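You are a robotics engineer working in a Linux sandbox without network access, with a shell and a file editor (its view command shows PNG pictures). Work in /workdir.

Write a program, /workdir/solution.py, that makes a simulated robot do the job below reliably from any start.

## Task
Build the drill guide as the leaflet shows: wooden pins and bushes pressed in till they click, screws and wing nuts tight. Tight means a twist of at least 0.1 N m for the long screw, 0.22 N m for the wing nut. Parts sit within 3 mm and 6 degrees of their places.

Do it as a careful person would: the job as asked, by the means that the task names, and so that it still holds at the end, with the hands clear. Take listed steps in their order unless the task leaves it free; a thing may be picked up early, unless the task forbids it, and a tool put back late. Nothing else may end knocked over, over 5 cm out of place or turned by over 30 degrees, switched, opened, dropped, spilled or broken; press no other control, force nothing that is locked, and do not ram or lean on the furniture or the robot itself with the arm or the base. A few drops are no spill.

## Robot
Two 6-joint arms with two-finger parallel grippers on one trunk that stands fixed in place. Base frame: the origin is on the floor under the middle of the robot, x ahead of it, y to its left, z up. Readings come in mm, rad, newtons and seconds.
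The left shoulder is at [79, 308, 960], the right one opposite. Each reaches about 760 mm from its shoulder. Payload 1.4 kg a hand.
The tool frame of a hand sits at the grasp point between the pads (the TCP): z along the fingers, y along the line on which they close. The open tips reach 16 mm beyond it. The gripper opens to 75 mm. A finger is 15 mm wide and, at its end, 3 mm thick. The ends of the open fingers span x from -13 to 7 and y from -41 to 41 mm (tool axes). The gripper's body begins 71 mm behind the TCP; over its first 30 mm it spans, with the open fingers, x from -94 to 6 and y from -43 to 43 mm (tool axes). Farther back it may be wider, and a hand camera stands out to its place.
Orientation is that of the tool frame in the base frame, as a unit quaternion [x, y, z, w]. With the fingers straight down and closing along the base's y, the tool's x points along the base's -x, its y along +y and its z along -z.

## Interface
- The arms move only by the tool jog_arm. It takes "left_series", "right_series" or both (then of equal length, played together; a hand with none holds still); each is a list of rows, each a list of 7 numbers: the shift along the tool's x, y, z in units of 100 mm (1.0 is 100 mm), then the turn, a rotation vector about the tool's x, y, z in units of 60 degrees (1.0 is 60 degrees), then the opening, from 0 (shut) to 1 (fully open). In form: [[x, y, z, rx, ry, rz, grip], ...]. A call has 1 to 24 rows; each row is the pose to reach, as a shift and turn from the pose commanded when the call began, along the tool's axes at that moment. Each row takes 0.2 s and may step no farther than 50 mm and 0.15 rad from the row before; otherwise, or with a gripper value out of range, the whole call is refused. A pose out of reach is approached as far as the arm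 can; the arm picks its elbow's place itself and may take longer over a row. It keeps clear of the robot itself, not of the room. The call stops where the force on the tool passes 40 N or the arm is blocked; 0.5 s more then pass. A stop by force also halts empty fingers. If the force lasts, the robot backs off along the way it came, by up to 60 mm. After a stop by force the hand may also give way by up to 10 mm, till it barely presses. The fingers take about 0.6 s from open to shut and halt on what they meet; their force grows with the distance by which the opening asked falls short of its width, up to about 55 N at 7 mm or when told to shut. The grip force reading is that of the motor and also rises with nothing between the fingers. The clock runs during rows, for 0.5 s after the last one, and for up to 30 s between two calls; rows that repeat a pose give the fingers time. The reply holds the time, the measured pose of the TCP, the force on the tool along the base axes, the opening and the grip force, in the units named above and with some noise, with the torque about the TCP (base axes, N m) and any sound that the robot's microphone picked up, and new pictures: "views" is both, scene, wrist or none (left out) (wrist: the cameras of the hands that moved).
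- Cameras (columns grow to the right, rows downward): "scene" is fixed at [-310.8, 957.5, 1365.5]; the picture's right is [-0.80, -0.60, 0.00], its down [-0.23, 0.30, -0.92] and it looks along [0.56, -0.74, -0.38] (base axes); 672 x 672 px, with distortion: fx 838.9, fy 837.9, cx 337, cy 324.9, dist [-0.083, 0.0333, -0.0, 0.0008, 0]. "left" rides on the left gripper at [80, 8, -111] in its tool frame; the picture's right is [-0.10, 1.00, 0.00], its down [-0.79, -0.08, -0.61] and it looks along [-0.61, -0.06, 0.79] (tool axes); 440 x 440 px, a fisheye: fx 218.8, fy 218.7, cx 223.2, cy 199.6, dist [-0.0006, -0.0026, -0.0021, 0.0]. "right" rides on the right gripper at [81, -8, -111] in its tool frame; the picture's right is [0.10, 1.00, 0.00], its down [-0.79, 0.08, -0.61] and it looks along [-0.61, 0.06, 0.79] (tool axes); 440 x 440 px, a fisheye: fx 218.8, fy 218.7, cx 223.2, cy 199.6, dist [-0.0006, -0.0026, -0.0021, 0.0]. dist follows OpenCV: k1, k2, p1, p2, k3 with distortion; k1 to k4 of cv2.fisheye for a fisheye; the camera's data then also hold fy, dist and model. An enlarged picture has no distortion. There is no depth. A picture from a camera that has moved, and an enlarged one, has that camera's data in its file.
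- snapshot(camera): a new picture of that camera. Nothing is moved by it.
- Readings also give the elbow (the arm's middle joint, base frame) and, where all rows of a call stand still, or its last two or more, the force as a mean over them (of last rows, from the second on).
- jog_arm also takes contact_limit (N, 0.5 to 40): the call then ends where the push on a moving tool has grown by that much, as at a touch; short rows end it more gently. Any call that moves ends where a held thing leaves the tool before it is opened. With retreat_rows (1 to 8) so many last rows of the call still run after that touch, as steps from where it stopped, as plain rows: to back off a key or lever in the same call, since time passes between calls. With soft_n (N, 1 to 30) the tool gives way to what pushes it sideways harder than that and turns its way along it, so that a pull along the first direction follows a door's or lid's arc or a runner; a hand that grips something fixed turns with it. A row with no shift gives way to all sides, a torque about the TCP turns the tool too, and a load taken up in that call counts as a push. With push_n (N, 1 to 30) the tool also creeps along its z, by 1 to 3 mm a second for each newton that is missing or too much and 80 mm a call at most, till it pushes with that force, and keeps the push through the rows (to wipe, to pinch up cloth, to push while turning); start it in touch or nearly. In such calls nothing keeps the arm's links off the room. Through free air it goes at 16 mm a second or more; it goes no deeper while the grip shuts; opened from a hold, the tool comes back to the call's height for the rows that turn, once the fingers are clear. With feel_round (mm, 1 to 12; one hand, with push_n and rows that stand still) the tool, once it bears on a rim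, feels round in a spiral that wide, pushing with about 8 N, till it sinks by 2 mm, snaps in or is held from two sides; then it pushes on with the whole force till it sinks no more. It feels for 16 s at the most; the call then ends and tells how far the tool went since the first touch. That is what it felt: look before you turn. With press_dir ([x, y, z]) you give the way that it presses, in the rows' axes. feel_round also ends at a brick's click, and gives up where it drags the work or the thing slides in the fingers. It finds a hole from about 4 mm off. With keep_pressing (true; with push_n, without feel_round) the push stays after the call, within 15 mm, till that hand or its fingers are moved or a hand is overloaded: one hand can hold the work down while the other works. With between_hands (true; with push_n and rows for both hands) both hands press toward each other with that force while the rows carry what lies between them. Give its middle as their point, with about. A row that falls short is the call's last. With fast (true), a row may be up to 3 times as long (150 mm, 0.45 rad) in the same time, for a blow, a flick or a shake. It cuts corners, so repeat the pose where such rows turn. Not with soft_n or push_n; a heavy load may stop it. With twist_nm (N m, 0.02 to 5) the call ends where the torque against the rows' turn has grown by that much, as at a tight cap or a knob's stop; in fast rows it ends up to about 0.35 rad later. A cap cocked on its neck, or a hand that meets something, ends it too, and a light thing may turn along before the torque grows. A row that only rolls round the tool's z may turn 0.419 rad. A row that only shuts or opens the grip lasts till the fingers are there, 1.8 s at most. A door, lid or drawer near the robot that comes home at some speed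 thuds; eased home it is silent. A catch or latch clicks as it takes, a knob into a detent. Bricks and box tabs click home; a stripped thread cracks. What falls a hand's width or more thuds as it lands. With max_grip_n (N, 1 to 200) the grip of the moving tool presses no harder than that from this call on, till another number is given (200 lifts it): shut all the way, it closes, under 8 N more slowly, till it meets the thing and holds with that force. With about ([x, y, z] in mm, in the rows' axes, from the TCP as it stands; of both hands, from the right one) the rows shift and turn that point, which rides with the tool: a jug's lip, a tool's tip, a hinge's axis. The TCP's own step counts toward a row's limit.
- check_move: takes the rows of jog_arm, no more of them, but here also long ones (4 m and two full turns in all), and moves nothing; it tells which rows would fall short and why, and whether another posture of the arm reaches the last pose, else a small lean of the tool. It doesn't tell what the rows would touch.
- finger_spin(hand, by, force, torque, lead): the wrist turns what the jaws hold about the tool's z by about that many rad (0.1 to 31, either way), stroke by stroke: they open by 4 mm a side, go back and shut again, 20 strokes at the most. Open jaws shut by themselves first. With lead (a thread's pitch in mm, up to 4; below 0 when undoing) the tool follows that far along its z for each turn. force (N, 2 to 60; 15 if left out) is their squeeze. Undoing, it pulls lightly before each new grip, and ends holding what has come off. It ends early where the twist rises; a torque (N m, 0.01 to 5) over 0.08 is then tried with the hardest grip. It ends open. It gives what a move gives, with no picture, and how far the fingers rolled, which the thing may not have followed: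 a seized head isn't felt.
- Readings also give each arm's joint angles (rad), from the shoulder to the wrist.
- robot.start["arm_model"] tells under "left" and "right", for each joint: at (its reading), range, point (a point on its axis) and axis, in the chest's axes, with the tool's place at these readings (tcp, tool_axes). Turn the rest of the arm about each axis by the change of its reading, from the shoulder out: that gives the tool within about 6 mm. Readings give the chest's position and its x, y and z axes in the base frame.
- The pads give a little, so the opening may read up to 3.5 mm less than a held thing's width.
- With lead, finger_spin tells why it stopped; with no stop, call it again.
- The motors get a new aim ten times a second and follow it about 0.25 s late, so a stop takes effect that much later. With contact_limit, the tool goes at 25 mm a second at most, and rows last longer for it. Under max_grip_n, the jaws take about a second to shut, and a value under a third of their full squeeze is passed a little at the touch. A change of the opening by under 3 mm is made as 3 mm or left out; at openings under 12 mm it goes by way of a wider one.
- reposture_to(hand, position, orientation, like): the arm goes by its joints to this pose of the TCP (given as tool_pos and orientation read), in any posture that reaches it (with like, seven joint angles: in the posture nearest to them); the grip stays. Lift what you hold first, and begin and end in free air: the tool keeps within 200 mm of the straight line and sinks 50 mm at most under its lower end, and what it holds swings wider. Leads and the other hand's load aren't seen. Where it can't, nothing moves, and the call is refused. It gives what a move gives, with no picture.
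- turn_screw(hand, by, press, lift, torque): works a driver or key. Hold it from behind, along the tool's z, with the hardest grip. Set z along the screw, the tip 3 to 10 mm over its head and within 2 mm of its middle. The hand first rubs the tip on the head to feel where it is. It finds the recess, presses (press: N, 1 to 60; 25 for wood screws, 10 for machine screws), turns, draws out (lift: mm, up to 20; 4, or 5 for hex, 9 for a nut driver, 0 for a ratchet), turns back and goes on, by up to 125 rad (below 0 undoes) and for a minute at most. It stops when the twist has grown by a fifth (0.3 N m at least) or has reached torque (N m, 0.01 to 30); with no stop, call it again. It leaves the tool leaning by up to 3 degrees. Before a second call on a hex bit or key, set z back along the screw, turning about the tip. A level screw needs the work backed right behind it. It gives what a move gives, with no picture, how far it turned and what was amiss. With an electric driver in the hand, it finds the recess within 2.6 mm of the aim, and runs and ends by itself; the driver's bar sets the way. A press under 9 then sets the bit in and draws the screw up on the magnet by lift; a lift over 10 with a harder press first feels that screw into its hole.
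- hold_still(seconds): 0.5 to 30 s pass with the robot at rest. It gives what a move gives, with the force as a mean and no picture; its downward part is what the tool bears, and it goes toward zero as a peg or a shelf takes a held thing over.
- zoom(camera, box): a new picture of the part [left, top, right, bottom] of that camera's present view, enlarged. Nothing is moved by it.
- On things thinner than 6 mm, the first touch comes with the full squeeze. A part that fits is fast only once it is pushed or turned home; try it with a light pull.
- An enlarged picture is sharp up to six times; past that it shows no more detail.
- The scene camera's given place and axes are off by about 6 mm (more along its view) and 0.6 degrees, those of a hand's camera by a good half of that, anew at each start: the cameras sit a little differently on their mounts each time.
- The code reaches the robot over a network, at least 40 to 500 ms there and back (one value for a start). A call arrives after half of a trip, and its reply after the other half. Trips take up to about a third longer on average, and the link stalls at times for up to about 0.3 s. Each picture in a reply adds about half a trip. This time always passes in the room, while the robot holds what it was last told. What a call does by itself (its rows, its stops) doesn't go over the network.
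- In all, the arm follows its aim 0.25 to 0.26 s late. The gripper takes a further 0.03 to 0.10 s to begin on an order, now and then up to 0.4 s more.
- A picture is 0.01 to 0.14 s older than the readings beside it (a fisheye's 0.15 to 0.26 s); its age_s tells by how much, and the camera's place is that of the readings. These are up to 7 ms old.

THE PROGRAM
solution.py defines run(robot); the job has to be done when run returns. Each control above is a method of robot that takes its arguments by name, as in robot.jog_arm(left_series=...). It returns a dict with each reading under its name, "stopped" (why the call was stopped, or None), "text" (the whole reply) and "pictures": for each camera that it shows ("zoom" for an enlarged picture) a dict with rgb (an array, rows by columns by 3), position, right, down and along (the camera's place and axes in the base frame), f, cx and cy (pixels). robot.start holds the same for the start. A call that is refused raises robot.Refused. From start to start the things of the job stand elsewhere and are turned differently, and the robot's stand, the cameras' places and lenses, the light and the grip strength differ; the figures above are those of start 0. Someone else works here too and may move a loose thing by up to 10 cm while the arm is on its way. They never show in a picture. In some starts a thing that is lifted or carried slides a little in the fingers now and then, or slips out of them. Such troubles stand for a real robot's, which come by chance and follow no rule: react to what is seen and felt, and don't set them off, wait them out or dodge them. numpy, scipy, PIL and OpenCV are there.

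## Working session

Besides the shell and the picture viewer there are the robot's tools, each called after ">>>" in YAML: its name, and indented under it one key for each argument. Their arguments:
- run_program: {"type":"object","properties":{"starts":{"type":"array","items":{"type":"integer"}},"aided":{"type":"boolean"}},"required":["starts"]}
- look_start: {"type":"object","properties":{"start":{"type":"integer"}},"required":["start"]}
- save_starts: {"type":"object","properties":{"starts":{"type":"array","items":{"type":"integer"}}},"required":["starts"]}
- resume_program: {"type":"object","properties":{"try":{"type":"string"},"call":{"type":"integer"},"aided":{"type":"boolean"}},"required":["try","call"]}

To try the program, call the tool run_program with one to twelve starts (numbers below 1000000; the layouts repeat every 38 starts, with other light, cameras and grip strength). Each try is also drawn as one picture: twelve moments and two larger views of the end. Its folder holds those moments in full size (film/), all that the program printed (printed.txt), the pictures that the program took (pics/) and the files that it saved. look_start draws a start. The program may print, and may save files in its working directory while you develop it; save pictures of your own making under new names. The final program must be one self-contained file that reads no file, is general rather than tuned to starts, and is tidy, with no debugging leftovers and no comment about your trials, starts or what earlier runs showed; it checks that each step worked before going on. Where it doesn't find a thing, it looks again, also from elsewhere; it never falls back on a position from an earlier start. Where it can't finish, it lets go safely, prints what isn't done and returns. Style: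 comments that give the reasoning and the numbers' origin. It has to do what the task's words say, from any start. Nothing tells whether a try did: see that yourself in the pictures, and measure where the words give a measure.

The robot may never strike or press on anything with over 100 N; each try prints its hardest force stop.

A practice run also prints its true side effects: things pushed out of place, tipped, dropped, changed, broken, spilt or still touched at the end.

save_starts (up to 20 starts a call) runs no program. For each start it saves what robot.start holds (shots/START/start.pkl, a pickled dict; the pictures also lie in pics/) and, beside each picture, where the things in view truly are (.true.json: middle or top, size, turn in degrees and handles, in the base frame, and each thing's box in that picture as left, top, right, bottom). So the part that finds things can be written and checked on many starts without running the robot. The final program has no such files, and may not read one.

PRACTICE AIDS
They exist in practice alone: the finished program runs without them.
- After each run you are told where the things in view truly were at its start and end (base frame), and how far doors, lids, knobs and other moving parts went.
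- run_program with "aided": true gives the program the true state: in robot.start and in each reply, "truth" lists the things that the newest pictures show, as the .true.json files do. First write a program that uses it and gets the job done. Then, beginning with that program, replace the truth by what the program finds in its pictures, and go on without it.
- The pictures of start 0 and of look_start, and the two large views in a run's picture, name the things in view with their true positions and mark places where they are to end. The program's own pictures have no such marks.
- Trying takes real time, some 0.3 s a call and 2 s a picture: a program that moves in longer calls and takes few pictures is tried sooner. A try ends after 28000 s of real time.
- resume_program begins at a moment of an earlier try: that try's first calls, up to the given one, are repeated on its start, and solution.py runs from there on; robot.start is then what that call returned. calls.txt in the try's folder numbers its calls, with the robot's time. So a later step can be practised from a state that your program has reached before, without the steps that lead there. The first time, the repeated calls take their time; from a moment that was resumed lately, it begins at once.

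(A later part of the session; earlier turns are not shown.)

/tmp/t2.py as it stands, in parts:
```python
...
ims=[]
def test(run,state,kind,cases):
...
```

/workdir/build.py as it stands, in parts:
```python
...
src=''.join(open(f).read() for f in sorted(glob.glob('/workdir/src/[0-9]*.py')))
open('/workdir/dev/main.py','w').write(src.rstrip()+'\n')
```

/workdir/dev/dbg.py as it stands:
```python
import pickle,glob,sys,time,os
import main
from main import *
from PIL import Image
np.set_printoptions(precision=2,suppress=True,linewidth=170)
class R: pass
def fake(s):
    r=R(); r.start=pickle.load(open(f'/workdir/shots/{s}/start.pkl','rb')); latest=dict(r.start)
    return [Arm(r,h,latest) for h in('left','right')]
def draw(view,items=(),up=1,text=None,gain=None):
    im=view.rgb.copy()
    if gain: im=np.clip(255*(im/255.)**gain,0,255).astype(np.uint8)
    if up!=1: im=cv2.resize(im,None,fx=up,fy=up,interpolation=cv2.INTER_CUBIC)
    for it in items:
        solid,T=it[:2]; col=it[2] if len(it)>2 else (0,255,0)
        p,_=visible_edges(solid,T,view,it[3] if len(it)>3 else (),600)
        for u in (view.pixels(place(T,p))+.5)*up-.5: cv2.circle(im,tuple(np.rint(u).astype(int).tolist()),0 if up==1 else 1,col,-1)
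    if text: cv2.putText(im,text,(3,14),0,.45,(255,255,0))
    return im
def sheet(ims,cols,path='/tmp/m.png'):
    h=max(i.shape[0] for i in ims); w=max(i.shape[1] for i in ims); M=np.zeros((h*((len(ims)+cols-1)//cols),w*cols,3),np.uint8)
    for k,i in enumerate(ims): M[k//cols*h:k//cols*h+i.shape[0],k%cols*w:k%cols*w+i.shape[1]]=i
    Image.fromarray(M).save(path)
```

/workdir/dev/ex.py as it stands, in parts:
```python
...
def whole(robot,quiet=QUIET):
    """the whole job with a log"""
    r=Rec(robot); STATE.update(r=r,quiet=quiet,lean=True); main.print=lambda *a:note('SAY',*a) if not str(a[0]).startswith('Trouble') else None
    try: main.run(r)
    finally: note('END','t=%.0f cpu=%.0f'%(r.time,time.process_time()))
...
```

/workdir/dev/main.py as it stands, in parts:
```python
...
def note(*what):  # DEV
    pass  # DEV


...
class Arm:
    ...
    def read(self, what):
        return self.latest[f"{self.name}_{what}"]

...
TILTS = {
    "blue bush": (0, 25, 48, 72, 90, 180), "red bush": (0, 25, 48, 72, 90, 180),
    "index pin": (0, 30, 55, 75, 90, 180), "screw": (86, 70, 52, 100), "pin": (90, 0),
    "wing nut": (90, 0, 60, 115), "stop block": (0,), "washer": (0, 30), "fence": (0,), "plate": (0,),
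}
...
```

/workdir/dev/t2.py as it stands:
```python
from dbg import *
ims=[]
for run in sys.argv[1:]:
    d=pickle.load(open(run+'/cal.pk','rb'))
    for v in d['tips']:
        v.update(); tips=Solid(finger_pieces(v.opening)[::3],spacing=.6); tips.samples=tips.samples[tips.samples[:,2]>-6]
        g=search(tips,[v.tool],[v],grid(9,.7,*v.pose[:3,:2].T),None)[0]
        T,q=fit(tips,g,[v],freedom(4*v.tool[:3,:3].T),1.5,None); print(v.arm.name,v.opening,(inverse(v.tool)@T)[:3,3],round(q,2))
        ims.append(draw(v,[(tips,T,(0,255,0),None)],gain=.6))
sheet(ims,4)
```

```bash
cd /workdir && diff -ru /tmp/src_bak_081 src | head -700
```

```text
diff -ru /tmp/src_bak_081/20_bench.py src/20_bench.py
--- /tmp/src_bak_081/20_bench.py	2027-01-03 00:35:17.370725484 +0000
+++ src/20_bench.py	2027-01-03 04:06:22.733588820 +0000
@@ -59,7 +59,7 @@
     lathe((44, 812), (44, 955), x=655, y=178),
     lathe((68, 812), (68, 1005), x=655, y=260),
     np.vstack([block((665, 900), (-325, 100), (MAT,)), block((770, 900), (-325, 100), (1030,))]),  # the leaflet
-    block((560, 657), (343, 454), (TABLE, 752)),  # the tray and the other kit behind it
+    block((570, 650), (351, 447), (TABLE, 752)),  # the tray and the other kit behind it
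     block((680, 900), (330, 480), (TABLE, 900)),
     block((-200, 1000), (-800, -595), (0, 1500)),  # the wall
 ]
diff -ru /tmp/src_bak_081/30_arm.py src/30_arm.py
--- /tmp/src_bak_081/30_arm.py	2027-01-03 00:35:17.370511434 +0000
+++ src/30_arm.py	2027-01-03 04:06:22.734549540 +0000
@@ -253,12 +253,12 @@
         """Circles the aim round its place. In touch that is a sideways force of 1 N for 4 mm."""
         return self.send([self.aim_moved(point) for radius in radii for point in circle(radius, 0, count=6)] + [self.aim] * 2)
 
-    def trim(self, goal, across=0.6, up=1.5, tries=5):
-        """Takes out the few mm by which friction and sag leave the tool off a pose."""
+    def trim(self, goal, across=0.6, up=1.5, tries=5, most=np.inf):
+        """Takes out the few mm by which friction and sag leave the tool off a pose, unless it bears over `most` N."""
         for _ in range(tries):
             miss = goal[:3, 3] - self.pose()[:3, 3]
             off = np.array([np.hypot(*miss[:2]) > across] * 2 + [abs(miss[2]) > up])
-            if not off.any() or self.nudge(np.clip(miss * off * 0.9, -6, 6)):
+            if not off.any() or self.bearing() > most or self.nudge(np.clip(miss * off * 0.9, -6, 6)):
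                 break
 
     def rise(self, height):
diff -ru /tmp/src_bak_081/50_cell.py src/50_cell.py
--- /tmp/src_bak_081/50_cell.py	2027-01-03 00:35:17.370698454 +0000
+++ src/50_cell.py	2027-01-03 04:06:22.735367570 +0000
@@ -29,6 +29,7 @@
         self.kind, self.solid, self.pose, self.seat = kind, SOLIDS[kind], T, None
         self.lost = False  # then the pose is only a guess
         self.clicked, self.fast = False, False
+        self.seems_higher = 0.0  # mm, as the hand that last looked at it judges heights
         self.failures = 0  # tries that came to nothing since it was last put down elsewhere
 
     @property
@@ -199,6 +200,9 @@
                 there, back = self.route(arm, arm.pose(), self.home(arm)), self.route(arm, self.home(arm), goal)
                 if max(there[1], back[1]) < lack:
                     poses, lack = there[0] + back[0], max(there[1], back[1])
+                if min(lack, there[1]) > 4:  # hemmed in where it stands: the way out is up
+                    arm.rise(30)
+                    continue
             stopped = lack > 4 or arm.follow(poses)
             if not stopped:
                 return
diff -ru /tmp/src_bak_081/60_parts.py src/60_parts.py
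--- /tmp/src_bak_081/60_parts.py	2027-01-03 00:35:17.370626484 +0000
+++ src/60_parts.py	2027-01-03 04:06:22.736613250 +0000
@@ -6,7 +6,7 @@
 # on head and tip, or leaning on something.
 TILTS = {
     "blue bush": (0, 25, 48, 72, 90, 180), "red bush": (0, 25, 48, 72, 90, 180),
-    "index pin": (0, 30, 55, 75, 90, 180), "screw": (86, 70, 100), "pin": (90, 0),
+    "index pin": (0, 30, 55, 75, 90, 180), "screw": (86, 70, 52, 100), "pin": (90, 0),
     "wing nut": (90, 0, 60, 115), "stop block": (0,), "washer": (0, 30), "fence": (0,), "plate": (0,),
 }
 PAINTED = {"blue bush", "red bush", "index pin", "stop block"}
@@ -100,23 +100,35 @@
     return support * np.sqrt(min(np.mean(shares) / 0.8, 1)) * min(0.15 + colour, 1)
 
 
+def trust_in_floor(ray):
+    """How much of a part's range is told by what it rests on: all along a ray that falls by 37 degrees, none at 15.
+
+    Along so flat a ray, the 3 mm by which the hand's height may be off would be 12 mm of range.
+    """
+    return np.clip((-ray[2] - 0.25) / 0.35, 0, 1)
+
+
 def recognise(cell, kind, middle, views, shifts, thing=None):
-    """The rest pose near a place that the pictures bear out best, and how sure that is."""
+    """The rest pose near a place that the pictures bear out best, how sure that is, and how much higher it seems."""
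     solid, cover = SOLIDS[kind], neighbours(cell, thing, middle)
-    others = cell.obstacles(thing)
+    others, ray = cell.obstacles(thing), unit(sum(unit(middle - view.eye) for view in views))
+    trust = trust_in_floor(ray)
 
     def refined(T):
         # A part's size in a picture is a poor guide to its range (3 % are 4 mm): what it rests on tells that.
-        ray = unit(sum(unit(middle - view.eye) for view in views))
-        T, support = fit(solid, T, views, resting_freedom(kind, T, [ray]), 2, cover)
+        T, support = fit(solid, T, views, resting_freedom(kind, T, [ray, 2 * (1 - trust) * Z]), 2, cover)
         if 0.5 < tilt_of(T) < 12:  # nothing rests at so slight a tilt
             return refined(let_down(cell, kind, swung(T, place(T, solid.middle), np.cross(T[:3, 2], Z)), thing))
-        farther = (let_down(cell, kind, T, thing) - T)[2, 3] / ray[2]
-        rests = shifted(T, ray * farther)
-        # The camera's place is good to some 3 mm, so the part may seem that far inside something.
-        inside = max(-others.clearance(place(rests, solid.skin)) - 3, 0)
+        height = (T - let_down(cell, kind, T, thing))[2, 3]
+        rests = shifted(T, -height * (trust * ray / ray[2] + (1 - trust) * Z))
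+        points = place(rests, solid.skin)
+        # The camera's place is good to some 3 mm, so the part may seem that far inside something, or off it.
+        inside = max(-others.clearance(points) - 3, 0)
+        along = (points - place(rests, solid.middle)) @ unit(T[:3, 2] * (1, 1, 0))
+        unpropped = max(others.clearance(points[side * along > -1]) for side in (1, -1)) > 3.5
         balanced = kind == "wing nut" and abs(T[2, 1]) < 0.15 and tilt_of(T) > 75  # level wings are rare
-        return rests, sureness(kind, T, support, views, cover) - 0.08 * inside - 0.03 * max(abs(farther) - 6, 0) - 0.04 * balanced
+        doubt = 0.08 * inside + 0.12 * unpropped + 0.03 * max(abs(height) / max(-ray[2], 0.6) - 6, 0) + 0.04 * balanced
+        return rests, sureness(kind, T, support, views, cover) - doubt, (1 - trust) * height
 
     guesses = search(solid, rest_poses(cell, kind, middle, thing), views, shifts, cover, keep=12)
     if thing:
@@ -193,7 +205,7 @@
     for likeness, middle in places:
         chosen = best_views(views, middle)
         if chosen:
-            T, support = recognise(cell, kind, middle, chosen, grid(10, 1.5))
+            T, support, _ = recognise(cell, kind, middle, chosen, grid(10, 1.5))
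             found.append((likeness * support, T))
     things = []
     for _, T in sorted(found, key=lambda result: -result[0]):
diff -ru /tmp/src_bak_081/70_handling.py src/70_handling.py
--- /tmp/src_bak_081/70_handling.py	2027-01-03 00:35:17.370654194 +0000
+++ src/70_handling.py	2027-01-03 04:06:22.737728380 +0000
@@ -13,45 +13,71 @@
     return fit(solid, T, views, freedom((3 * X, 3 * Y, 0.4 * Z), (0.02 * Z,)), reach, cover, pivot)
 
 
+def sight_slab(cell, slab, view, least):
+    """Updates a slab's pose from a picture. False where that bears out less than `least` of its edges."""
+    cover = neighbours(cell, slab, slab.middle)
+
+    def best(lengthwise, yaws, shifts):
+        guesses = [slab.pose @ flat_pose(0, y, 0, yaw) for y in lengthwise for yaw in np.radians(yaws)]
+        return slab_fit(slab.solid, search(slab.solid, guesses, [view], shifts, cover, most=200)[0], [view], cover)
+
+    T, support = best([0], (-3, -1.5, 0, 1.5, 3), grid(10, 1.5))
+    if support < 0.72:  # moved along its length, a slab still shows its long sides, and the plate most of its holes
+        far = best(range(-96, 97, 32), range(-8, 9, 2), grid(22, 2))
+        T, support = far if far[1] > support + 0.08 else (T, support)
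+    note("look", slab.kind, (view, slab.solid, T), support, place(T, slab.solid.middle) - slab.middle, np.degrees(heading(T[:3, 0])))
+    if support > least:
+        cell.move(slab, T)
+    return support > least
+
+
 def look_at(cell, arm, thing, least=SURE):
     """Updates a part's pose from close by. False where it is not there."""
+    thing.seems_higher = 0.0
     if thing.kind in SLABS:
-        view, cover, least = arm.snapshot(), neighbours(cell, thing, thing.middle), SURE_SLAB
-        guesses = [thing.pose @ flat_pose(0, 0, 0, yaw) for yaw in np.radians((-3, -1.5, 0, 1.5, 3))]
-        T = search(thing.solid, guesses, [view], grid(10, 1.5), cover, most=200)[0]
-        T, support = slab_fit(thing.solid, T, [view], cover)
-    elif thing.seat:
+        view = arm.snapshot()
+        found = sight_slab(cell, thing, view, SURE_SLAB)
+        for rider in cell.on_board():  # the plate may creep on the board while that is drawn along
+            if rider.kind == "plate" and rider is not thing and not rider.seat:
+                sight_slab(cell, rider, view, 0.6)
+        return found
+    if thing.seat:
         return measure(cell, arm, thing) is not None
-    else:
-        view = arm.close_up(place(thing.pose, thing.solid.corners), 12)
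-        T, support = recognise(cell, thing.kind, thing.middle, [view], view_grid(view, thing.middle, 9, 0.8, 0.55), thing)
-    note("look", thing.kind, (view, thing.solid, T), support, place(T, thing.solid.middle) - thing.middle, tilt_of(T))
+    view = arm.close_up(place(thing.pose, thing.solid.corners), 12)
+    T, support, higher = recognise(cell, thing.kind, thing.middle, [view], view_grid(view, thing.middle, 9, 0.8, 0.55), thing)
+    note("look", thing.kind, (view, thing.solid, shifted(T, higher * Z)), support, place(T, thing.solid.middle) - thing.middle, tilt_of(T), higher)
     if support > least:
-        cell.move(thing, nearest_alike(thing.kind, T, thing.pose))
+        thing.pose, thing.seems_higher = nearest_alike(thing.kind, T, thing.pose), higher
     return support > least
 
 
 def come_down(arm, thing, goal, floor):
-    """Lowers the open hand to a grasp, and returns that grasp as it turns out.
+    """Lowers the open hand to a grasp. Returns that grasp as it turns out, or None where a finger lands on something.
 
-    Where a pad has to meet the part very low, or the part is thin, it feels for the floor. If
-    that is lower than was thought, the part is that much farther along the ray it was seen on.
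+    Where a pad has to meet the part very low, the part is thin or it has been missed, it feels for the
+    floor. If that is lower than was thought, the part is that much farther along the ray it was seen on.
     """
-    ray = thing.middle - (arm.pose() @ arm.eye())[:3, 3]
+    ray, arm.free = unit(thing.middle - (arm.pose() @ arm.eye())[:3, 3]), arm.bearing()
     arm.follow(arm.line(shifted(goal, 4 * Z), 6))
-    arm.trim(shifted(goal, 4 * Z), up=4.5)
+    arm.trim(shifted(goal, 4 * Z), up=4.5, most=arm.free + 4.5)
+    if arm.bearing() > arm.free + 4.5:
+        return None
     room = place(goal, finger_points(arm.opening))[:, 2].min() - floor
-    low = place(goal, 12 * Z)[2] - abs(goal[2, 1]) * arm.opening - floor < 6.5
-    error = lower(arm, goal, room + 6 if low or thing.kind == "washer" else 0, 1.8) - room
+    low = place(goal, 12 * Z)[2] - abs(goal[2, 1]) * arm.opening - floor < 6.5 or thing.kind == "screw" and room < 4
+    feel = low or thing.kind == "washer" or thing.failures and room < 9 and thing.kind not in SLABS
+    error = lower(arm, goal, room + 8 if feel else 0, 1.8) - room
     if arm.bearing() - arm.free < 1.8:
         arm.trim(goal, 1.5, 1.8)
         return goal
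     note("floor", error, room)
-    goal = shifted(goal, -ray / ray[2] * error * (abs(error) < 6))
+    if error + room < -7:
+        return None
+    if error > -6:
+        goal = shifted(goal, -error * (Z + trust_in_floor(ray) * ray / ray[2] * (1, 1, 0)))
     level = arm.pose()[2, 3] - goal[2, 3] + 0.7 if low else max(arm.pose()[2, 3] - goal[2, 3], 0)
     if np.hypot(*(goal - arm.pose())[:2, 3]) > 2 or not low:  # leaning fingers also skid forward as they touch
         arm.relax()
-        arm.trim(shifted(goal, level * Z), 1.5, 1.5 if low else 1.0, 3 if low else 5)
+        arm.trim(shifted(goal, level * Z), 1.5, 1.5 if low else 1.0, 3 if low else 5, most=arm.free + 4.5)
         if low:
             lower(arm, shifted(goal, level * Z), 3, 1.8, touching=True)
     return goal
@@ -91,14 +117,14 @@
     goal = thing.pose @ inverse(expected) @ grasp.pose
     if gap(goal, grasp.pose)[0] > 8 or gap(goal, grasp.pose)[1] > 0.12 or np.isinf(cramp(cell.obstacles(thing), arm, shifted(goal, 1.5 * Z), arm.opening)):
         return False
-    goal = come_down(arm, thing, goal, floor_at(cell, thing.middle[None], thing)[0])
+    goal = come_down(arm, thing, shifted(goal, thing.seems_higher * Z), floor_at(cell, thing.middle[None], thing)[0] + thing.seems_higher)
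     before = arm.pose()
     # Shut in two steps, the fingers do not flick away a part that they have caught badly.
-    width = arm.grip(grasp.width - 6)
+    width = 0 if goal is None else arm.grip(grasp.width - 6)
     if arm.opening and width > grasp.width - 4:
         width = arm.grip(0)
-    note("grip", width, grasp.width, (inverse(goal) @ before)[:3, 3], (inverse(before) @ arm.pose())[:3, 3])
-    if not grasp.width - 4 < width < grasp.width + 2.5:
+    note("grip", width, grasp.width, goal is not None and (inverse(goal) @ before)[:3, 3], (inverse(before) @ arm.pose())[:3, 3])
+    if not grasp.width - 4 < width < grasp.width + 1.3:  # the pads give by up to 3.5 mm
         thing.failures += 1
         let_go(cell, arm, grasp.opening)
         if thing.failures % 4 == 3 and not thing.seat:
@@ -169,6 +195,10 @@
                            for up in np.arange(-2.4, 2.5, 0.16) for side in (-1, -0.5, 0, 0.5, 1)])
         guesses += [(search(solid, [swung(T, pad, closing * angle)], [view], slides, most=200)[0], 0.02 + 0.6 * abs(angle))
                     for angle in (0, -0.06, 0.06, -0.13, 0.13)]
+    elif arm.held.kind == "screw" and abs(T[:3, 2] @ unit(pad - view.eye)) < 0.9:
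+        # Held by its head, it swings between the pads at a touch of its tip.
+        pad = place(T, Z * place(inverse(T), place(view.tool, 14 * Z))[2])
+        guesses += [(swung(T, pad, closing * angle), 0.02 + 0.1 * abs(angle)) for angle in np.linspace(-0.3, 0.3, 16)]
     fits = [(*fit(solid, guess, [view], free, 1.2 if afresh else 0.6, pivot=pad), doubt) for guess, doubt in guesses]
     T, support, _ = max(fits, key=lambda result: result[1] - result[2])
     note("in hand", arm.held.kind, (view, solid, T), support, (T - view.tool @ arm.hold)[:3, 3], np.degrees(turn_vector(inverse(arm.hold) @ inverse(view.tool) @ T)))
diff -ru /tmp/src_bak_081/75_seating.py src/75_seating.py
--- /tmp/src_bak_081/75_seating.py	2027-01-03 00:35:17.370669694 +0000
+++ src/75_seating.py	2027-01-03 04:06:22.744360469 +0000
@@ -7,12 +7,14 @@
 
     travel: how far it goes down after it has met the rim of its hole, or the top of its peg.
     caught: from that depth on it cannot tip out any more. early: how much sooner than at the
-    bottom the hand may let go.
+    bottom the hand may let go. push: the force (N) with which it is set in.
     """
 
     def __init__(self, kind, position, travel, caught, early, push=6):
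         self.kind, self.local, self.travel, self.caught, self.early = kind, pose(position), travel, caught, early
-        self.push, self.entered, self.depth = push, 3.5 if kind in SLABS else 1.3, travel - early + 2
+        self.push, self.depth = push, travel - early + 2
+        self.entered = 3.5 if kind in SLABS + ("screw",) else 1.3  # a shallower touch is beside the hole
+        self.past_rims = 14.5 if kind == "screw" else caught  # a screw meets the fence 12 mm down
 
     def mouth(self, cell):
         """The middle of the hole's rim, or of the peg's top."""
@@ -104,7 +106,9 @@
             return np.exp(-0.5 * ((self.SPOTS[:, None] - points) ** 2).sum(-1) / spread ** 2)
 
         # A screw is seen end on, where a tilt does not show: its tip may be some mm off, towards the fingers' heels.
-        offsets = np.outer((0, 0, 2.5, 4.5) if self.thing.kind == "screw" else 0, unit(self.mouth()[:3, 0] * (1, 1, 0)))
+        # A slab's long sides do not show how it is held along its length.
+        offsets = {"screw": (0, 0, 2.5, 4.5), "fence": (0, 0, 2.5, -2.5), "plate": (0, 0, 2.5, -2.5)}.get(self.thing.kind, 0)
+        offsets = np.outer(offsets, unit(self.mouth()[:3, 0] * (1, 1, 0)))
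         belief = near(offsets, 1.5).sum(1) * (1 - 0.8 * near(self.tried)).prod(1)
         return self.SPOTS[(near(self.SPOTS) @ belief).argmax()]
 
@@ -131,11 +135,16 @@
         arm.follow(arm.line(shifted(beside, 6 * Z), 6))
         arm.trim(shifted(beside, 6 * Z), 1.5, 5)
         depth = lower(arm, beside, 10, self.touch)
-        ray = (beside @ arm.hold - beside @ arm.eye())[:3, 3]
         note("felt", depth, arm.bearing() - arm.free)
         if depth < -7:
             raise Lost(self.thing, "touches sooner than it could as it was taken")
+        self.take_up(depth)
+
+    def take_up(self, depth):
+        """Allows for a touch that has come so much lower than it should."""
+        ray = (self.entry() - self.mouth() @ self.arm.eye())[:3, 3]
         self.felt = self.felt - ray / ray[2] * depth
+        self.tried = self.tried + ray / ray[2] * depth * (1, 1, 0)
 
     def try_mouth(self, spot):
         """Comes down on the seat from just above. Returns where it lands, and how deep it goes at a light touch.
@@ -148,10 +157,14 @@
             self.first_look(12 * Z - 42 * self.board.pose[:3, 0])
             arm.follow(arm.line(shifted(self.mouth(), 8 * Z), 8))
         else:
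-            arm.follow([shifted(arm.pose(), 4 * Z), shifted(self.mouth(), 4 * Z)])
-            view = self.picture()
-            if look_in_hand(arm, view, afresh=False) < 0.65 * self.support:
-                return None, 0
+            for lift in (4, 0):
+                hold = arm.hold
+                arm.follow([shifted(arm.pose(), lift * Z), shifted(self.mouth(), 4 * Z)])
+                view = self.picture()
+                if look_in_hand(arm, view, afresh=False) < 0.65 * self.support:
+                    return None, 0
+                if gap(hold, arm.hold)[1] < 0.03:  # else it has swung in the fingers, and is set upright again
+                    break
             sight_work(self.cell, self.seat, [view], 3.5)
         aim = shifted(self.mouth(), spot - self.lead)
         arm.trim(shifted(aim, 4 * Z), 0.7, 5, 3)
@@ -189,33 +202,40 @@
                 break
         return shifted(arm.pose(), depth * Z), depth
 
+    def push_in(self, hole):
+        """Returns how deep a push gets the part: not at all if it skids off. The push alone bends the arm aside by 4 mm."""
+        depth = lower(self.arm, hole, self.seat.depth, self.seat.push, touching=True)
+        note("pushed", (self.arm.pose() - hole)[:3, 3], depth, (self.picture(),))
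+        return depth if np.hypot(*(self.arm.pose() - hole)[:2, 3]) < 8 else 0
+
     def set_in(self):
         """Returns whether the part has gone in so far that it cannot tip out.
 
         The arm is too soft to slide a part to its hole (it sticks, then jumps), so each try
         comes from above.
         """
-        if self.thing.kind not in SLABS:
+        seat = self.seat
+        if seat.kind not in SLABS:
             self.feel_level()
         for attempt in range(6):
             hole, depth = self.try_mouth(self.likeliest_spot() if attempt else np.zeros(3))
             if hole is None:
                 break
-            if self.thing.kind == "wing nut":
+            if seat.kind == "wing nut":
                 if self.catch_thread():
                     return True
                 continue
-            if self.thing.kind == "stop block" and 6 < depth < self.seat.caught:
+            if seat.kind == "stop block" and 6 < depth < seat.caught:
                 hole, depth = self.pass_fence(hole)
-            if depth > self.seat.entered:
-                depth = lower(self.arm, hole, self.seat.depth, self.seat.push, touching=True)
-                note("pushed", (self.arm.pose() - self.mouth())[:3, 3], depth, (self.picture(),))
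-            if self.seat.entered < depth < self.seat.caught:
+            if depth > seat.entered:
+                depth = self.push_in(hole)
+            if seat.entered < depth < seat.past_rims:
                 self.arm.wiggle(5, 9)
-                depth = lower(self.arm, hole, self.seat.depth, self.seat.push, touching=True)
-                note("wiggled", (self.arm.pose() - self.mouth())[:3, 3], depth, (self.picture(),))
-            if depth > self.seat.caught:
+                depth = self.push_in(hole)
+            if depth > seat.caught:
                 return True
+            if seat.kind in SLABS:  # it has come down on the pins, which tells what feel_level tells of the others
+                self.take_up(0.6 * np.clip(depth, -4, 4))
         self.arm.rise(12)
         return False
 
@@ -239,13 +259,17 @@
     """Updates the pose of a part in its seat. Returns how high (mm) it stands, or None where it does not show."""
     board, seat, solid = cell.board, thing.seat, thing.solid
     local = inverse(board.pose) @ nearest_alike(thing.kind, board.pose @ seat.local, thing.pose)
-    view = arm.snapshot() if thing.kind in SLABS else arm.close_up(place(board.pose @ local, solid.corners), 16)
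+    shown = place(board.pose @ local, solid.corners) + Z * seat.travel * (thing.kind == "screw")
+    view = arm.snapshot() if thing.kind in SLABS else arm.close_up(shown, 16)
     sight_work(cell, seat, [view])
     home, cover = board.pose @ local, neighbours(cell, thing, thing.middle)
     guesses = [home @ flat_pose(0, 0, 0, yaw) for yaw in np.radians(np.arange(-90, 90, 7.5) if thing.kind == "wing nut" else [0])]
-    T = search(solid, guesses, [view], np.outer(np.arange(-2, seat.travel + 1, 0.4), Z), cover, most=200)[0]
+    guesses = search(solid, guesses, [view], np.outer(np.arange(-2, seat.travel + 1, 0.4), Z), cover, keep=1, most=200)
+    if thing.kind == "screw" and not thing.fast:  # stuck on the fence's rim, it leans as far as the plate's hole lets it
+        leaning = [swung(shifted(home, 26 * Z), seat.mouth(cell) - 6 * Z, tilt) for tilt in grid(0.04, 0.035)]
+        guesses += search(solid, leaning, [view], np.outer(np.arange(-8, 4, 0.4), Z), cover, keep=1, most=200)
     free = freedom((3 * Z, 0.3 * X, 0.3 * Y), (0.02 * X, 0.02 * Y, 0.05 * Z))
-    T, support = fit(solid, T, [view], free, 1, cover, pivot=seat.mouth(cell))
+    T, support = max((fit(solid, guess, [view], free, 1, cover, pivot=seat.mouth(cell)) for guess in guesses), key=lambda result: result[1])
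     if support < SURE_SLAB and thing.kind in ("screw", "stop block"):  # these may be stuck askew or beside their place
         guesses = [shifted(home, height * Z) for height in np.arange(6, seat.travel, 3)]
         guesses = search(solid, guesses, [view], grid(10, 0.8), cover, most=200)
diff -ru /tmp/src_bak_081/78_turning.py src/78_turning.py
--- /tmp/src_bak_081/78_turning.py	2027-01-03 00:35:17.370737834 +0000
+++ src/78_turning.py	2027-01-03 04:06:22.744820039 +0000
@@ -41,7 +41,8 @@
     under_head = thing.seat.mouth(cell)
     arm, tools = stroke_for(cell, thing, under_head, 20, 160)
     cell.travel(arm, shifted(tools[0], 20 * Z), 24)
-    height_of(cell, arm, thing)
+    if height_of(cell, arm, thing) > 11:  # on its thread it stands 5 mm high
+        return False
     axis = thing.seat.mouth(cell)
     tools = pose(axis - under_head) @ tools
     arm.opening = 20
diff -ru /tmp/src_bak_081/80_staging.py src/80_staging.py
--- /tmp/src_bak_081/80_staging.py	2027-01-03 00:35:17.370685304 +0000
+++ src/80_staging.py	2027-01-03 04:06:22.745313139 +0000
@@ -156,7 +156,7 @@
     for _ in range(12):
         step = plan(cell, thing, seat, moves) or plan(cell, thing, seat, moves, SKEWS)
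         if step is None:
-            free_up(cell, thing)
+            (part_slabs if thing.kind in SLABS else free_up)(cell, thing)
             step = plan(cell, thing, seat, moves)
         if step is None:
             thing.failures += 1
diff -ru /tmp/src_bak_081/85_board.py src/85_board.py
--- /tmp/src_bak_081/85_board.py	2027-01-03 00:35:17.370599074 +0000
+++ src/85_board.py	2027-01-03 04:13:49.260935235 +0000
@@ -2,7 +2,8 @@
 # Drawing the board into reach
 # ======================================================================================
 
-STUDS = np.array([(0, 155, 38), (0, -155, 38)], float)  # where the pads take them, in the board's frame
+STUDS = np.array([(0, 155, 43), (0, -155, 43)], float)  # where the pads take them: the tips stay over a riding plate
+RIDING = [pose((-39, y, 21)) for y in (0, -80, 80)]  # places for the plate on the board, before the pins
 FINGER_ROOM = 16.0  # mm beside a slab: for a finger, its play and the error of putting down
 
 
@@ -102,7 +103,7 @@
     The plate fits on the board, before the pins and best between the studs; the fence does not.
     """
     slabs = [slab for kind in ("plate", "fence") for slab in cell.all(kind) if slab not in cell.on_board()]
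-    options = [(slab, cell.board.pose @ pose((-39, y, 21))) for slab in slabs if slab.kind == "plate" for y in (0, -80, 80)]
+    options = [(slab, cell.board.pose @ local) for slab in slabs if slab.kind == "plate" for local in RIDING]
     options += [(slab, front_place(cell, slab, goal[1, 3])) for slab in slabs]
     for slab, T in options:
         if T is not None and slab_in_reach(cell, T):
@@ -138,3 +139,22 @@
             break
 
 
+def part_slabs(cell, slab):
+    """Makes room for the fingers beside a slab that no hand gets at."""
+    board, plate = cell.board, cell.all("plate")[0]
+
+    def touches(other):
+        return other is not slab and read_plan(distance_plan(other.pieces), place(slab.pose, slab.solid.skin)).min() < FINGER_ROOM - 3
+
+    free_up(cell, slab)
+    if slab in cell.on_board():
+        return
+    if touches(board) and slab.middle[0] < board.middle[0]:  # the board is pushed off it, and drawn back as far as leaves room
+        clear_away(cell, place(board.pose @ pose(30 * X), board.solid.corners))
+        for stud in STUDS:
+            pull(cell, stud, 24 * X)
+        bring_board(cell)
+    elif touches(plate) and not plate.seat:
+        move_to(cell, plate, Places(cell, plate, [T for local in RIDING for T in flips("plate", board.pose @ local)]))
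+
+
diff -ru /tmp/src_bak_081/88_search.py src/88_search.py
--- /tmp/src_bak_081/88_search.py	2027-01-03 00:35:17.370750254 +0000
+++ src/88_search.py	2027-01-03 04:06:22.747461469 +0000
@@ -95,7 +95,7 @@
 
 def find_again(cell, thing):
     """Looks round a lost thing's last place, then everywhere. A small part that is not found is struck off."""
-    views = views_round(cell, thing.middle)
+    thing.seat, views = None, views_round(cell, thing.middle)
     if read_plan(distance_plan(cell.board.pieces), thing.middle) < 40:  # it may be the board that has moved
         seek_work(cell, views)
     if fallen_in(cell, thing):
diff -ru /tmp/src_bak_081/90_job.py src/90_job.py
--- /tmp/src_bak_081/90_job.py	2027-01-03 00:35:17.370763254 +0000
+++ src/90_job.py	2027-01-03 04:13:49.261296345 +0000
@@ -2,6 +2,9 @@
 # The job
 # ======================================================================================
 
+PATIENCE = 8000  # s, some two and a half times what the job takes; after that a step is not begun anew
+
+
 def take_stock(cell):
     """Calibrates the arms and finds the parts. Pins and washers are first looked for in their holders."""
     cell.things = []
@@ -18,8 +21,12 @@
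 
 
 def height_in_seat(cell, thing, arm=None):
-    """How high a part stands over its seat. It is looked at from several sides before it counts as lost."""
-    for swing in (0, -40, 40) if arm is None else (None, 0, -40, 40):
+    """How high a part stands over its seat. It is looked at from several sides before it counts as lost.
+
+    The arm that has set it in looks first, unless it sees it from straight above, where height does not show.
+    """
+    at_hand = arm and unit(thing.middle - (arm.pose() @ arm.eye())[:3, 3])[2] > -0.96
+    for swing in (None, 0, -40, 40) if at_hand else (0, -40, 40):
         if swing is not None:
             arm = look_from(cell, thing.middle, 45, swing)
         height = measure(cell, arm, thing)
@@ -47,9 +54,16 @@
     seated = [thing for thing in cell.things if thing.seat is seat]
     thing = seated[0] if seated else next_part(cell, seat)
     height = height_in_seat(cell, thing) if seated else put_in(cell, thing, seat)
-    if seat.kind not in SLABS and not thing.clicked and (height > 11 or np.hypot(*(thing.middle - seat.mouth(cell))[:2]) > 2.5):
+
+    def astray(height):
+        """It hangs on an edge or stands beside its hole: no push would help."""
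+        return height > 11 or np.hypot(*(thing.middle - seat.mouth(cell))[:2]) > 2.5
+
+    if seat.kind not in SLABS and not thing.clicked and astray(height):
+        height = height_in_seat(cell, thing)
         note("astray", height, thing.middle - seat.mouth(cell))
-        height = put_in(cell, thing, seat)  # it hangs on an edge or stands beside its hole: no push would help
+        if astray(height):
+            height = put_in(cell, thing, seat)
     if seat.kind == "screw":
         done = height < 11 and tighten_screw(cell, thing)
     elif seat.kind == "wing nut":
@@ -94,6 +108,8 @@
             note("TROUBLE", trouble)
             if isinstance(trouble, NoWay):
                 cell.caution *= 0.6
+            if cell.left.latest["time"] > PATIENCE:
+                break
     return False
 
 
```

```bash
cd /workdir && cat /tmp/t2.py; sed -n 1,140p src/60_parts.py
```

```text
import sys; sys.path.insert(0,'/workdir/dev')
from ex import *
ims=[]
def test(run,state,kind,cases):
    cell,out=noted_views(run,r'look %s .* #(%s)$'%(kind,'|'.join(map(str,cases))))
    cell2=unpickle(f'/workdir/runs/{run}/{state}.pk')['cell']
    for (m,lv,after) in out:
        v=lv(); mid=np.array(cases[int(m.group(1))],float)
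        thing=min([t for t in cell2.things if t.kind==kind and not t.seat],key=lambda t:np.linalg.norm(t.middle-mid)); thing.pose=shifted(thing.pose,mid-thing.middle)
        t0=time.time(); T,s,h=recognise(cell2,kind,mid,[v],view_grid(v,mid,9,0.8,0.55),thing)
        print(run,m.group(1),'ray %.2f'%unit(mid-v.eye)[2],'sup %.2f'%s,place(T,thing.solid.middle)-mid,'tilt %.0f'%tilt_of(T),'higher %.1f'%h,'%.1fs'%(time.time()-t0))
        ims.append(cv2.resize(draw(v,[(thing.solid,shifted(T,h*Z),(0,255,0))],text=m.group(1)),(330,330)))
test('081_start41','s4','screw',{120:(431.7,-23.8,768.2),123:(432.4,-23.1,768.5),124:(430,-25,768.5),131:(575,-324,747.2),132:(577.5,-321.5,747.4),134:(575,-323,747.4),136:(576.9,-322.1,747.7)})
test('081_start2','s11','blue bush',{396:(553.7,375.9,741.4),397:(558,378,739),400:(558,378,739),405:(558,378,739)})
test('081_start16','s3','screw',{103:(421,-48,773),107:(420,-52,773)})
test('081_start14','s3','screw',{83:(466.5,125.2,746.6),84:(468,126,746.8)})
while len(ims)%5: ims.append(0*ims[0])
cv2.imwrite('/tmp/m.png',np.vstack([np.hstack(ims[i:i+5]) for i in range(0,len(ims),5)])[...,::-1])
# ======================================================================================
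# Finding the loose parts
# ======================================================================================

# The tilts (degrees from upright) at which each kind can rest: on an end, on its side,
# on head and tip, or leaning on something.
TILTS = {
    "blue bush": (0, 25, 48, 72, 90, 180), "red bush": (0, 25, 48, 72, 90, 180),
    "index pin": (0, 30, 55, 75, 90, 180), "screw": (86, 70, 52, 100), "pin": (90, 0),
    "wing nut": (90, 0, 60, 115), "stop block": (0,), "washer": (0, 30), "fence": (0,), "plate": (0,),
}
PAINTED = {"blue bush", "red bush", "index pin", "stop block"}
ROUND = {"blue bush", "red bush", "index pin", "screw", "pin", "washer"}


def floor_at(cell, points, *without):
    """The height of what lies under each point: table, mat, or a slab lying on the mat."""
    on_mat = (points[:, 0] > MAT_X[0]) & (points[:, 1] > MAT_Y[0]) & (points[:, 1] < MAT_Y[1])
    height = np.where(on_mat, MAT, TABLE)
    for thing in cell.things:
        if thing.kind in ("board", "fence", "plate") and thing not in without:
            corners = thing.solid.parts[0]
            local = place(inverse(thing.pose), points)
            top = thing.pose[2, 3] + corners[:, 2].max()
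            above = (abs(local[:, :2]) < corners[:, :2].max(0)).all(1) & (points[:, 2] > top - 6)
            height = np.where(above, np.maximum(height, top), height)
    return height


def let_down(cell, kind, T, *without):
    """A part's pose moved straight up or down till it touches what it lies on."""
    for x, y, z in WASHER_PLACES:
        if kind == "washer" and np.hypot(T[0, 3] - x, T[1, 3] - y) < 14 and abs(T[2, 2]) > 0.95:
            return shifted(T, Z * (z - T[2, 3]))
    floor = floor_at(cell, place(T, SOLIDS[kind].middle[None]), *without)[0]
    return shifted(T, Z * (floor - place(T, SOLIDS[kind].corners)[:, 2].min()))


def resting(cell, kind, middle, tilt, yaw, *without, roll=0):
    """A part rolled about its z axis, tilted about its y axis, turned (degrees), and let down at a place."""
    axes = Rotation.from_euler("ZYZ", (yaw, tilt, roll), degrees=True).as_matrix()
    return let_down(cell, kind, pose(middle, axes) @ pose(-SOLIDS[kind].middle), *without)


def rest_poses(cell, kind, middle, *without):
    """All the ways in which a part may rest about a place."""
    step = {"screw": 5, "stop block": 6}.get(kind, 15)
    poses = []
    for tilt in TILTS[kind]:
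        level = tilt % 180 == 0
        yaws = [0] if level and kind in ROUND else range(0, 180 if level else 360, step)
        rolls = (0, -18, 18) if (kind, tilt) == ("wing nut", 90) else (0,)  # it rolls till a wing touches
        poses += [resting(cell, kind, middle, tilt, yaw, *without, roll=roll) for yaw in yaws for roll in rolls]
    return poses


def tilt_of(T):
    return np.degrees(np.arccos(np.clip(T[2, 2], -1, 1)))


def resting_freedom(kind, T, rays):
    """How a resting part's pose is uncertain. Along the rays it may move to make up for its size."""
    turns = [] if kind in ROUND else [0.15 * Z]
    if 10 < tilt_of(T) < 170:
        tipping = unit(np.cross(Z, T[:3, 2]))
        turns = [0.15 * Z, 0.1 * tipping] if kind in ROUND else [0.15 * Z, 0.01 * tipping, 0.03 * T[:3, 2]]
    return freedom((4 * X, 4 * Y, *rays), turns)


def neighbours(cell, thing, middle, reach=70):
    """What may hide a part at this place, for `cover`."""
    near = [other for other in cell.things if other is not thing
            and np.linalg.norm(other.middle - middle) < other.solid.radius + reach]
    return [(other.solid, other.pose) for other in near] + [(RACK_SHAPES, np.eye(4))]


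def painted(kind, logs, glare=0.0):
    """Where colours (logarithms of red, green and blue) are those of a kind's paint or wood."""
    red, green, blue = np.moveaxis(logs, -1, 0)
    return {"blue bush": np.minimum(blue - red - 0.45, blue - green - 0.15),
            "index pin": np.minimum(green - blue - 0.65, 0.4 - red + green),
            "pin": np.minimum(red - blue - 0.25, green)}.get(kind, red - green - 0.55) > -glare


def sureness(kind, T, support, views, cover):
    """0 to 1: the support of a pose, less where little of the part shows or its colour is missing."""
    solid, shares, colours = SOLIDS[kind], [], []
    for view in views:
        edges = solid.edges(place(inverse(T), view.eye))[0]
        shares.append(len(visible_edges(solid, T, view, cover, len(edges) + 1)[0]) / len(edges))
        if kind in PAINTED:
            head = solid.parts[-1]
            points = place(T, np.vstack([head.mean(0) + (head - head.mean(0)) * (s, s, 0.9) for s in (0.55, 0.85)]))
            seen = view.shows(points) & ~screened(place(inverse(T), points), place(inverse(T), view.eye), solid.pieces[:-1])
            for other, there in cover:
                seen &= ~screened(place(inverse(there), points), place(inverse(there), view.eye), other.pieces)
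            columns, rows = np.rint(view.pixels(points[seen])).astype(int).T
            colours += list(painted(kind, np.log(view.rgb[rows, columns] + 8.0), glare=0.25))
    colour = np.sum(colours) / (len(colours) + 1) if kind in PAINTED else 1
    return support * np.sqrt(min(np.mean(shares) / 0.8, 1)) * min(0.15 + colour, 1)


def trust_in_floor(ray):
    """How much of a part's range is told by what it rests on: all along a ray that falls by 37 degrees, none at 15.

    Along so flat a ray, the 3 mm by which the hand's height may be off would be 12 mm of range.
    """
    return np.clip((-ray[2] - 0.25) / 0.35, 0, 1)


def recognise(cell, kind, middle, views, shifts, thing=None):
    """The rest pose near a place that the pictures bear out best, how sure that is, and how much higher it seems."""
    solid, cover = SOLIDS[kind], neighbours(cell, thing, middle)
    others, ray = cell.obstacles(thing), unit(sum(unit(middle - view.eye) for view in views))
    trust = trust_in_floor(ray)

    def refined(T):
        # A part's size in a picture is a poor guide to its range (3 % are 4 mm): what it rests on tells that.
        T, support = fit(solid, T, views, resting_freedom(kind, T, [ray, 2 * (1 - trust) * Z]), 2, cover)
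        if 0.5 < tilt_of(T) < 12:  # nothing rests at so slight a tilt
            return refined(let_down(cell, kind, swung(T, place(T, solid.middle), np.cross(T[:3, 2], Z)), thing))
        height = (T - let_down(cell, kind, T, thing))[2, 3]
        rests = shifted(T, -height * (trust * ray / ray[2] + (1 - trust) * Z))
        points = place(rests, solid.skin)
        # The camera's place is good to some 3 mm, so the part may seem that far inside something, or off it.
        inside = max(-others.clearance(points) - 3, 0)
        along = (points - place(rests, solid.middle)) @ unit(T[:3, 2] * (1, 1, 0))
        unpropped = max(others.clearance(points[side * along > -1]) for side in (1, -1)) > 3.5
        balanced = kind == "wing nut" and abs(T[2, 1]) < 0.15 and tilt_of(T) > 75  # level wings are rare
        doubt = 0.08 * inside + 0.12 * unpropped + 0.03 * max(abs(height) / max(-ray[2], 0.6) - 6, 0) + 0.04 * balanced
        return rests, sureness(kind, T, support, views, cover) - doubt, (1 - trust) * height

    guesses = search(solid, rest_poses(cell, kind, middle, thing), views, shifts, cover, keep=12)
    if thing:
        guesses += search(solid, [let_down(cell, kind, thing.pose, thing)], views, shifts, cover)
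    return max(map(refined, guesses), key=lambda result: result[1])


def peaks(values, spacing, least, most):
    """The highest values of a plan, a spacing apart, with their places."""
```

```bash
cd /workdir && cat src/90_job.py; grep -n "DEV" src/*.py; grep -c "note(" src/*.py
```

```text
# ======================================================================================
# The job
# ======================================================================================

PATIENCE = 8000  # s, some two and a half times what the job takes; after that a step is not begun anew


def take_stock(cell):
    """Calibrates the arms and finds the parts. Pins and washers are first looked for in their holders."""
    cell.things = []
    for arm in cell.arms:
        arm.errors = 0 * arm.errors
        arm.anchor()
    views, fingers = survey(cell)
    cell.things = [Thing(kind, T) for kind, T in calibrate(cell, views, fingers).items()]
    cell.things += [Thing(kind, pose(point)) for kind, points in HOLDERS.items() for point in points]
    # The plainest first: what is known is left out of the search for the rest.
    for kind in ("stop block", "blue bush", "red bush", "index pin", "wing nut", "screw"):
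        cell.things += find_parts(cell, kind, sum(seat.kind == kind for seat in SEATS), views)
    note("stock", -1, [(t.kind, *t.middle.round().tolist(), round(tilt_of(t.pose))) for t in cell.things], cell)


def height_in_seat(cell, thing, arm=None):
    """How high a part stands over its seat. It is looked at from several sides before it counts as lost.

    The arm that has set it in looks first, unless it sees it from straight above, where height does not show.
    """
    at_hand = arm and unit(thing.middle - (arm.pose() @ arm.eye())[:3, 3])[2] > -0.96
    for swing in (None, 0, -40, 40) if at_hand else (0, -40, 40):
        if swing is not None:
            arm = look_from(cell, thing.middle, 45, swing)
        height = measure(cell, arm, thing)
        if height is not None:
            return height
    thing.seat = None
    raise Lost(thing, "is not in its seat")


def put_in(cell, thing, seat):
    """Sets a part loosely into a seat. Returns how high it stands there."""
    arm, target = deliver(cell, thing, seat)
    setting, arm.heard = Setting(cell, arm, seat, target), ""
    if not any(setting.set_in() for _ in range(3)):
        thing.failures += 1
        raise Trouble(f"the {seat.kind} does not go in")
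    let_go(cell, arm, arm.width() + 12)
    thing.seat, thing.clicked, thing.failures = seat, "snap" in arm.heard, 0
    thing.pose = nearest_alike(seat.kind, cell.board.pose @ seat.local, thing.pose)
    return height_in_seat(cell, thing, arm)


def build_in(cell, seat):
    """Fills a seat and makes its part fast. Called again after trouble, it goes on where it was."""
    seated = [thing for thing in cell.things if thing.seat is seat]
    thing = seated[0] if seated else next_part(cell, seat)
    height = height_in_seat(cell, thing) if seated else put_in(cell, thing, seat)

    def astray(height):
        """It hangs on an edge or stands beside its hole: no push would help."""
        return height > 11 or np.hypot(*(thing.middle - seat.mouth(cell))[:2]) > 2.5

    if seat.kind not in SLABS and not thing.clicked and astray(height):
        height = height_in_seat(cell, thing)
        note("astray", height, thing.middle - seat.mouth(cell))
        if astray(height):
            height = put_in(cell, thing, seat)
    if seat.kind == "screw":
        done = height < 11 and tighten_screw(cell, thing)
    elif seat.kind == "wing nut":
        done = tighten_nut(cell, thing)
    elif seat.kind == "pin" or "bush" in seat.kind:
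        height = height if thing.clicked else press(cell, thing, min(32 + 7 * thing.failures, 46))
        # A click may have gone unheard: a part that lies flush after three hard pushes is home.
        done = thing.clicked or thing.failures >= 2 and height < 1
    else:
        done = height < 1.5 or press(cell, thing, min(12 + 8 * thing.failures, 28)) < 2.5
    if not done:
        thing.failures += 1
        raise Trouble(f"the {seat.kind} is not home")
    thing.fast, thing.pose = True, nearest_alike(seat.kind, cell.board.pose @ seat.local, thing.pose)


def free_hands(cell):
    """Puts down what the hands hold, and opens them where they are shut on something fixed."""
    for arm in cell.arms:
        thing = arm.held
        if thing and arm.width() < 1.5:
            thing.pose, thing.lost, arm.held = let_down(cell, thing.kind, arm.pose() @ arm.hold, thing), True, None
        if arm.held:
            arm.rise(32)  # it may be in a hole or over a stud
            set_aside(cell, arm)
        elif arm.opening == 0:
            let_go(cell, arm, arm.width() + 12)


def persist(cell, robot, step, *arguments):
    """Does a step. After trouble the hands are freed, lost things are found, and it is begun anew."""
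    cell.caution, cell.left.barred, cell.right.barred = 1.0, [], []
    for _ in range(12):
        try:
            free_hands(cell)
            for thing in [thing for thing in cell.things if thing.lost]:
                find_again(cell, thing)
            step(cell, *arguments)
            return True
        except (Trouble, robot.Refused, ValueError, IndexError) as trouble:  # the last two: a search had nothing to choose from
            print(f"Trouble: {trouble}")
            note("TROUBLE", trouble)
            if isinstance(trouble, NoWay):
                cell.caution *= 0.6
            if cell.left.latest["time"] > PATIENCE:
                break
    return False


def stand_clear(cell):
    for arm in cell.arms:
        cell.park(arm)


def run(robot):
    cell, undone = Cell(robot), list(SEATS)
    if persist(cell, robot, take_stock):
        for seat in SEATS:
            # The board is drawn near before the first step, and again once fence and plate are on it.
            if seat is SEATS[0] or seat is SEATS[4]:
                persist(cell, robot, bring_board)
                cell.lane = []
            if not persist(cell, robot, build_in, seat):
                break
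            undone.remove(seat)
            note("DONE", SEATS.index(seat), seat.kind, cell)
    for thing in cell.things:
        thing.lost = False
    persist(cell, robot, stand_clear)
    print(f"Not done: {', '.join(seat.kind for seat in undone)}." if undone else "The drill guide is built.")
src/10_geometry.py:36:def note(*what):  # DEV
src/10_geometry.py:37:    pass  # DEV
src/30_arm.py:180:        if reply.get("heard"):  # DEV
src/30_arm.py:181:            note("HEARD", reply["heard"])  # DEV
src/78_turning.py:110:        start = angle  # DEV
src/10_geometry.py:1
src/20_bench.py:0
src/30_arm.py:1
src/40_views.py:0
src/45_fit.py:0
src/50_cell.py:0
src/55_survey.py:1
src/60_parts.py:0
src/65_grasps.py:0
src/70_handling.py:6
src/75_seating.py:9
src/78_turning.py:2
src/80_staging.py:1
src/85_board.py:1
src/88_search.py:2
src/90_job.py:4
```

```bash
cd /workdir && export OMP_NUM_THREADS=1; cat > /tmp/t3.py <<'E'
import sys; src=open('/tmp/t2.py').read().split("test('081_start41'")[0]; exec(src)
for tl in ((86,70,52,100),(86,72,61,50,100)):
    main.TILTS['screw']=tl
    test('081_start16','s3','screw',{103:(421,-48,773),107:(420,-52,773)})
cv2.imwrite('/tmp/m.png',np.hstack(ims)[...,::-1])
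E
python /tmp/t3.py
cat > dev/pack.py <<'E'
"""solution.py for practice: the program with its notes, in one file"""
import sys
cap=int(sys.argv[1])
ex=open('/workdir/dev/ex.py').read().replace("sys.path.insert(0,'/workdir/dev')","pass")
rec=open('/workdir/dev/rec.py').read()
parts=[('main',open('/workdir/dev/main.py').read()),('rec',rec),('dbg',open('/workdir/dev/dbg.py').read()),('ex',ex)]
out="import sys,types,time\nPARTS=%r\n"%parts+'''for name,text in PARTS:
    m=types.ModuleType(name); sys.modules[name]=m; exec(compile(text,name+'.py','exec'),m.__dict__)
import ex,main
def run(robot):
    t0=time.time(); plain=ex.note
    def note(*what):
        try: plain(*what)
        except Exception as e: print('note failed',what[:1],repr(e))
        if time.time()-t0>%d and what[0]!='END': raise ex.Enough
    main.note=note
    try: ex.whole(robot)
    except ex.Enough: print('CAP')
'''%cap
open('/workdir/solution.py','w').write(out)
E
```

```text
081_start16 103 ray -0.86 sup 0.42 [ 2.1 10.5 -4.5] tilt 84 higher 0.0 0.6s
081_start16 107 ray -0.84 sup 0.44 [-1.3  9.   5.9] tilt 49 higher 0.0 0.6s
081_start16 103 ray -0.86 sup 0.42 [-2.1  7.8  1.6] tilt 65 higher 0.0 0.7s
081_start16 107 ray -0.84 sup 0.45 [ 0.5 10.6  2.1] tilt 63 higher 0.0 0.7s
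```

View /tmp/m.png

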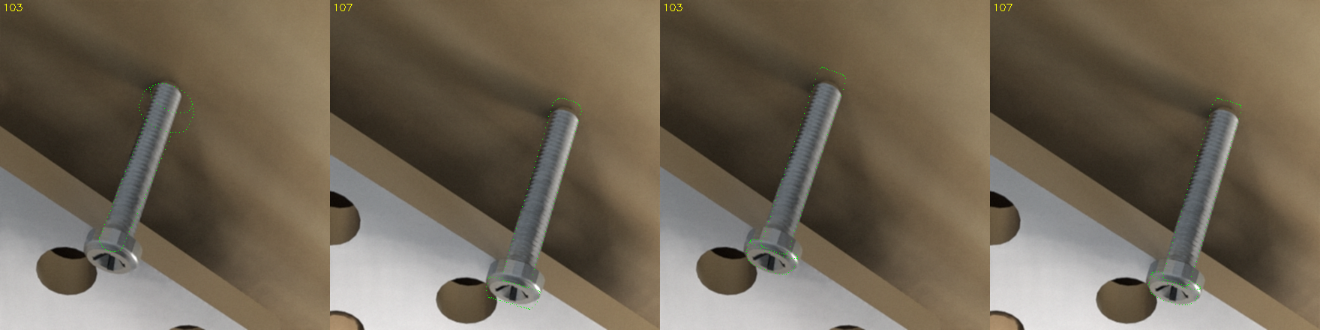

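```bash
cd /workdir && export OMP_NUM_THREADS=1; grep -n "^SURE" src/*.py; cat > /tmp/t3.py <<'E'
import sys; src=open('/tmp/t2.py').read().split("test('081_start41'")[0]; exec(src)
for tl in ((86,70,52,100),(86,72,61,50,100),(86,70,56,43,100)):
    main.TILTS['screw']=tl
    test('081_start16','s3','screw',{103:(420,-41,777),107:(420,-42,777)})
cv2.imwrite('/tmp/m.png',np.vstack([np.hstack(ims[::2]),np.hstack(ims[1::2])])[...,::-1])
E
python /tmp/t3.py; grep -n '"screw"' src/20_bench.py src/10_geometry.py
```

```text
src/70_handling.py:7:SURE = 0.33  # the bare mat bears a part's edges out to 0.25 at the most
src/70_handling.py:8:SURE_SLAB = 0.48  # the mat's edge and grain can pass for the long sides of a slab
081_start16 103 ray -0.85 sup 0.51 [ 3.6  3.3 -7.6] tilt 81 higher -0.0 0.6s
081_start16 107 ray -0.82 sup 0.50 [ 4.5  3.6 -8.1] tilt 83 higher 0.0 0.6s
081_start16 103 ray -0.85 sup 0.51 [ 3.6  3.3 -7.6] tilt 81 higher -0.0 0.7s
081_start16 107 ray -0.82 sup 0.50 [ 4.5  3.6 -8.1] tilt 83 higher 0.0 0.7s
081_start16 103 ray -0.85 sup 0.51 [ 3.6  3.3 -7.6] tilt 81 higher -0.0 0.7s
081_start16 107 ray -0.82 sup 0.50 [ 4.5  3.6 -8.1] tilt 83 higher 0.0 0.7s
src/20_bench.py:36:    "screw": Solid([lathe((5, 0), (6, 0.8), (6, 38)), lathe((11, 38), (11, 40.5), (9, 42))]),
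```

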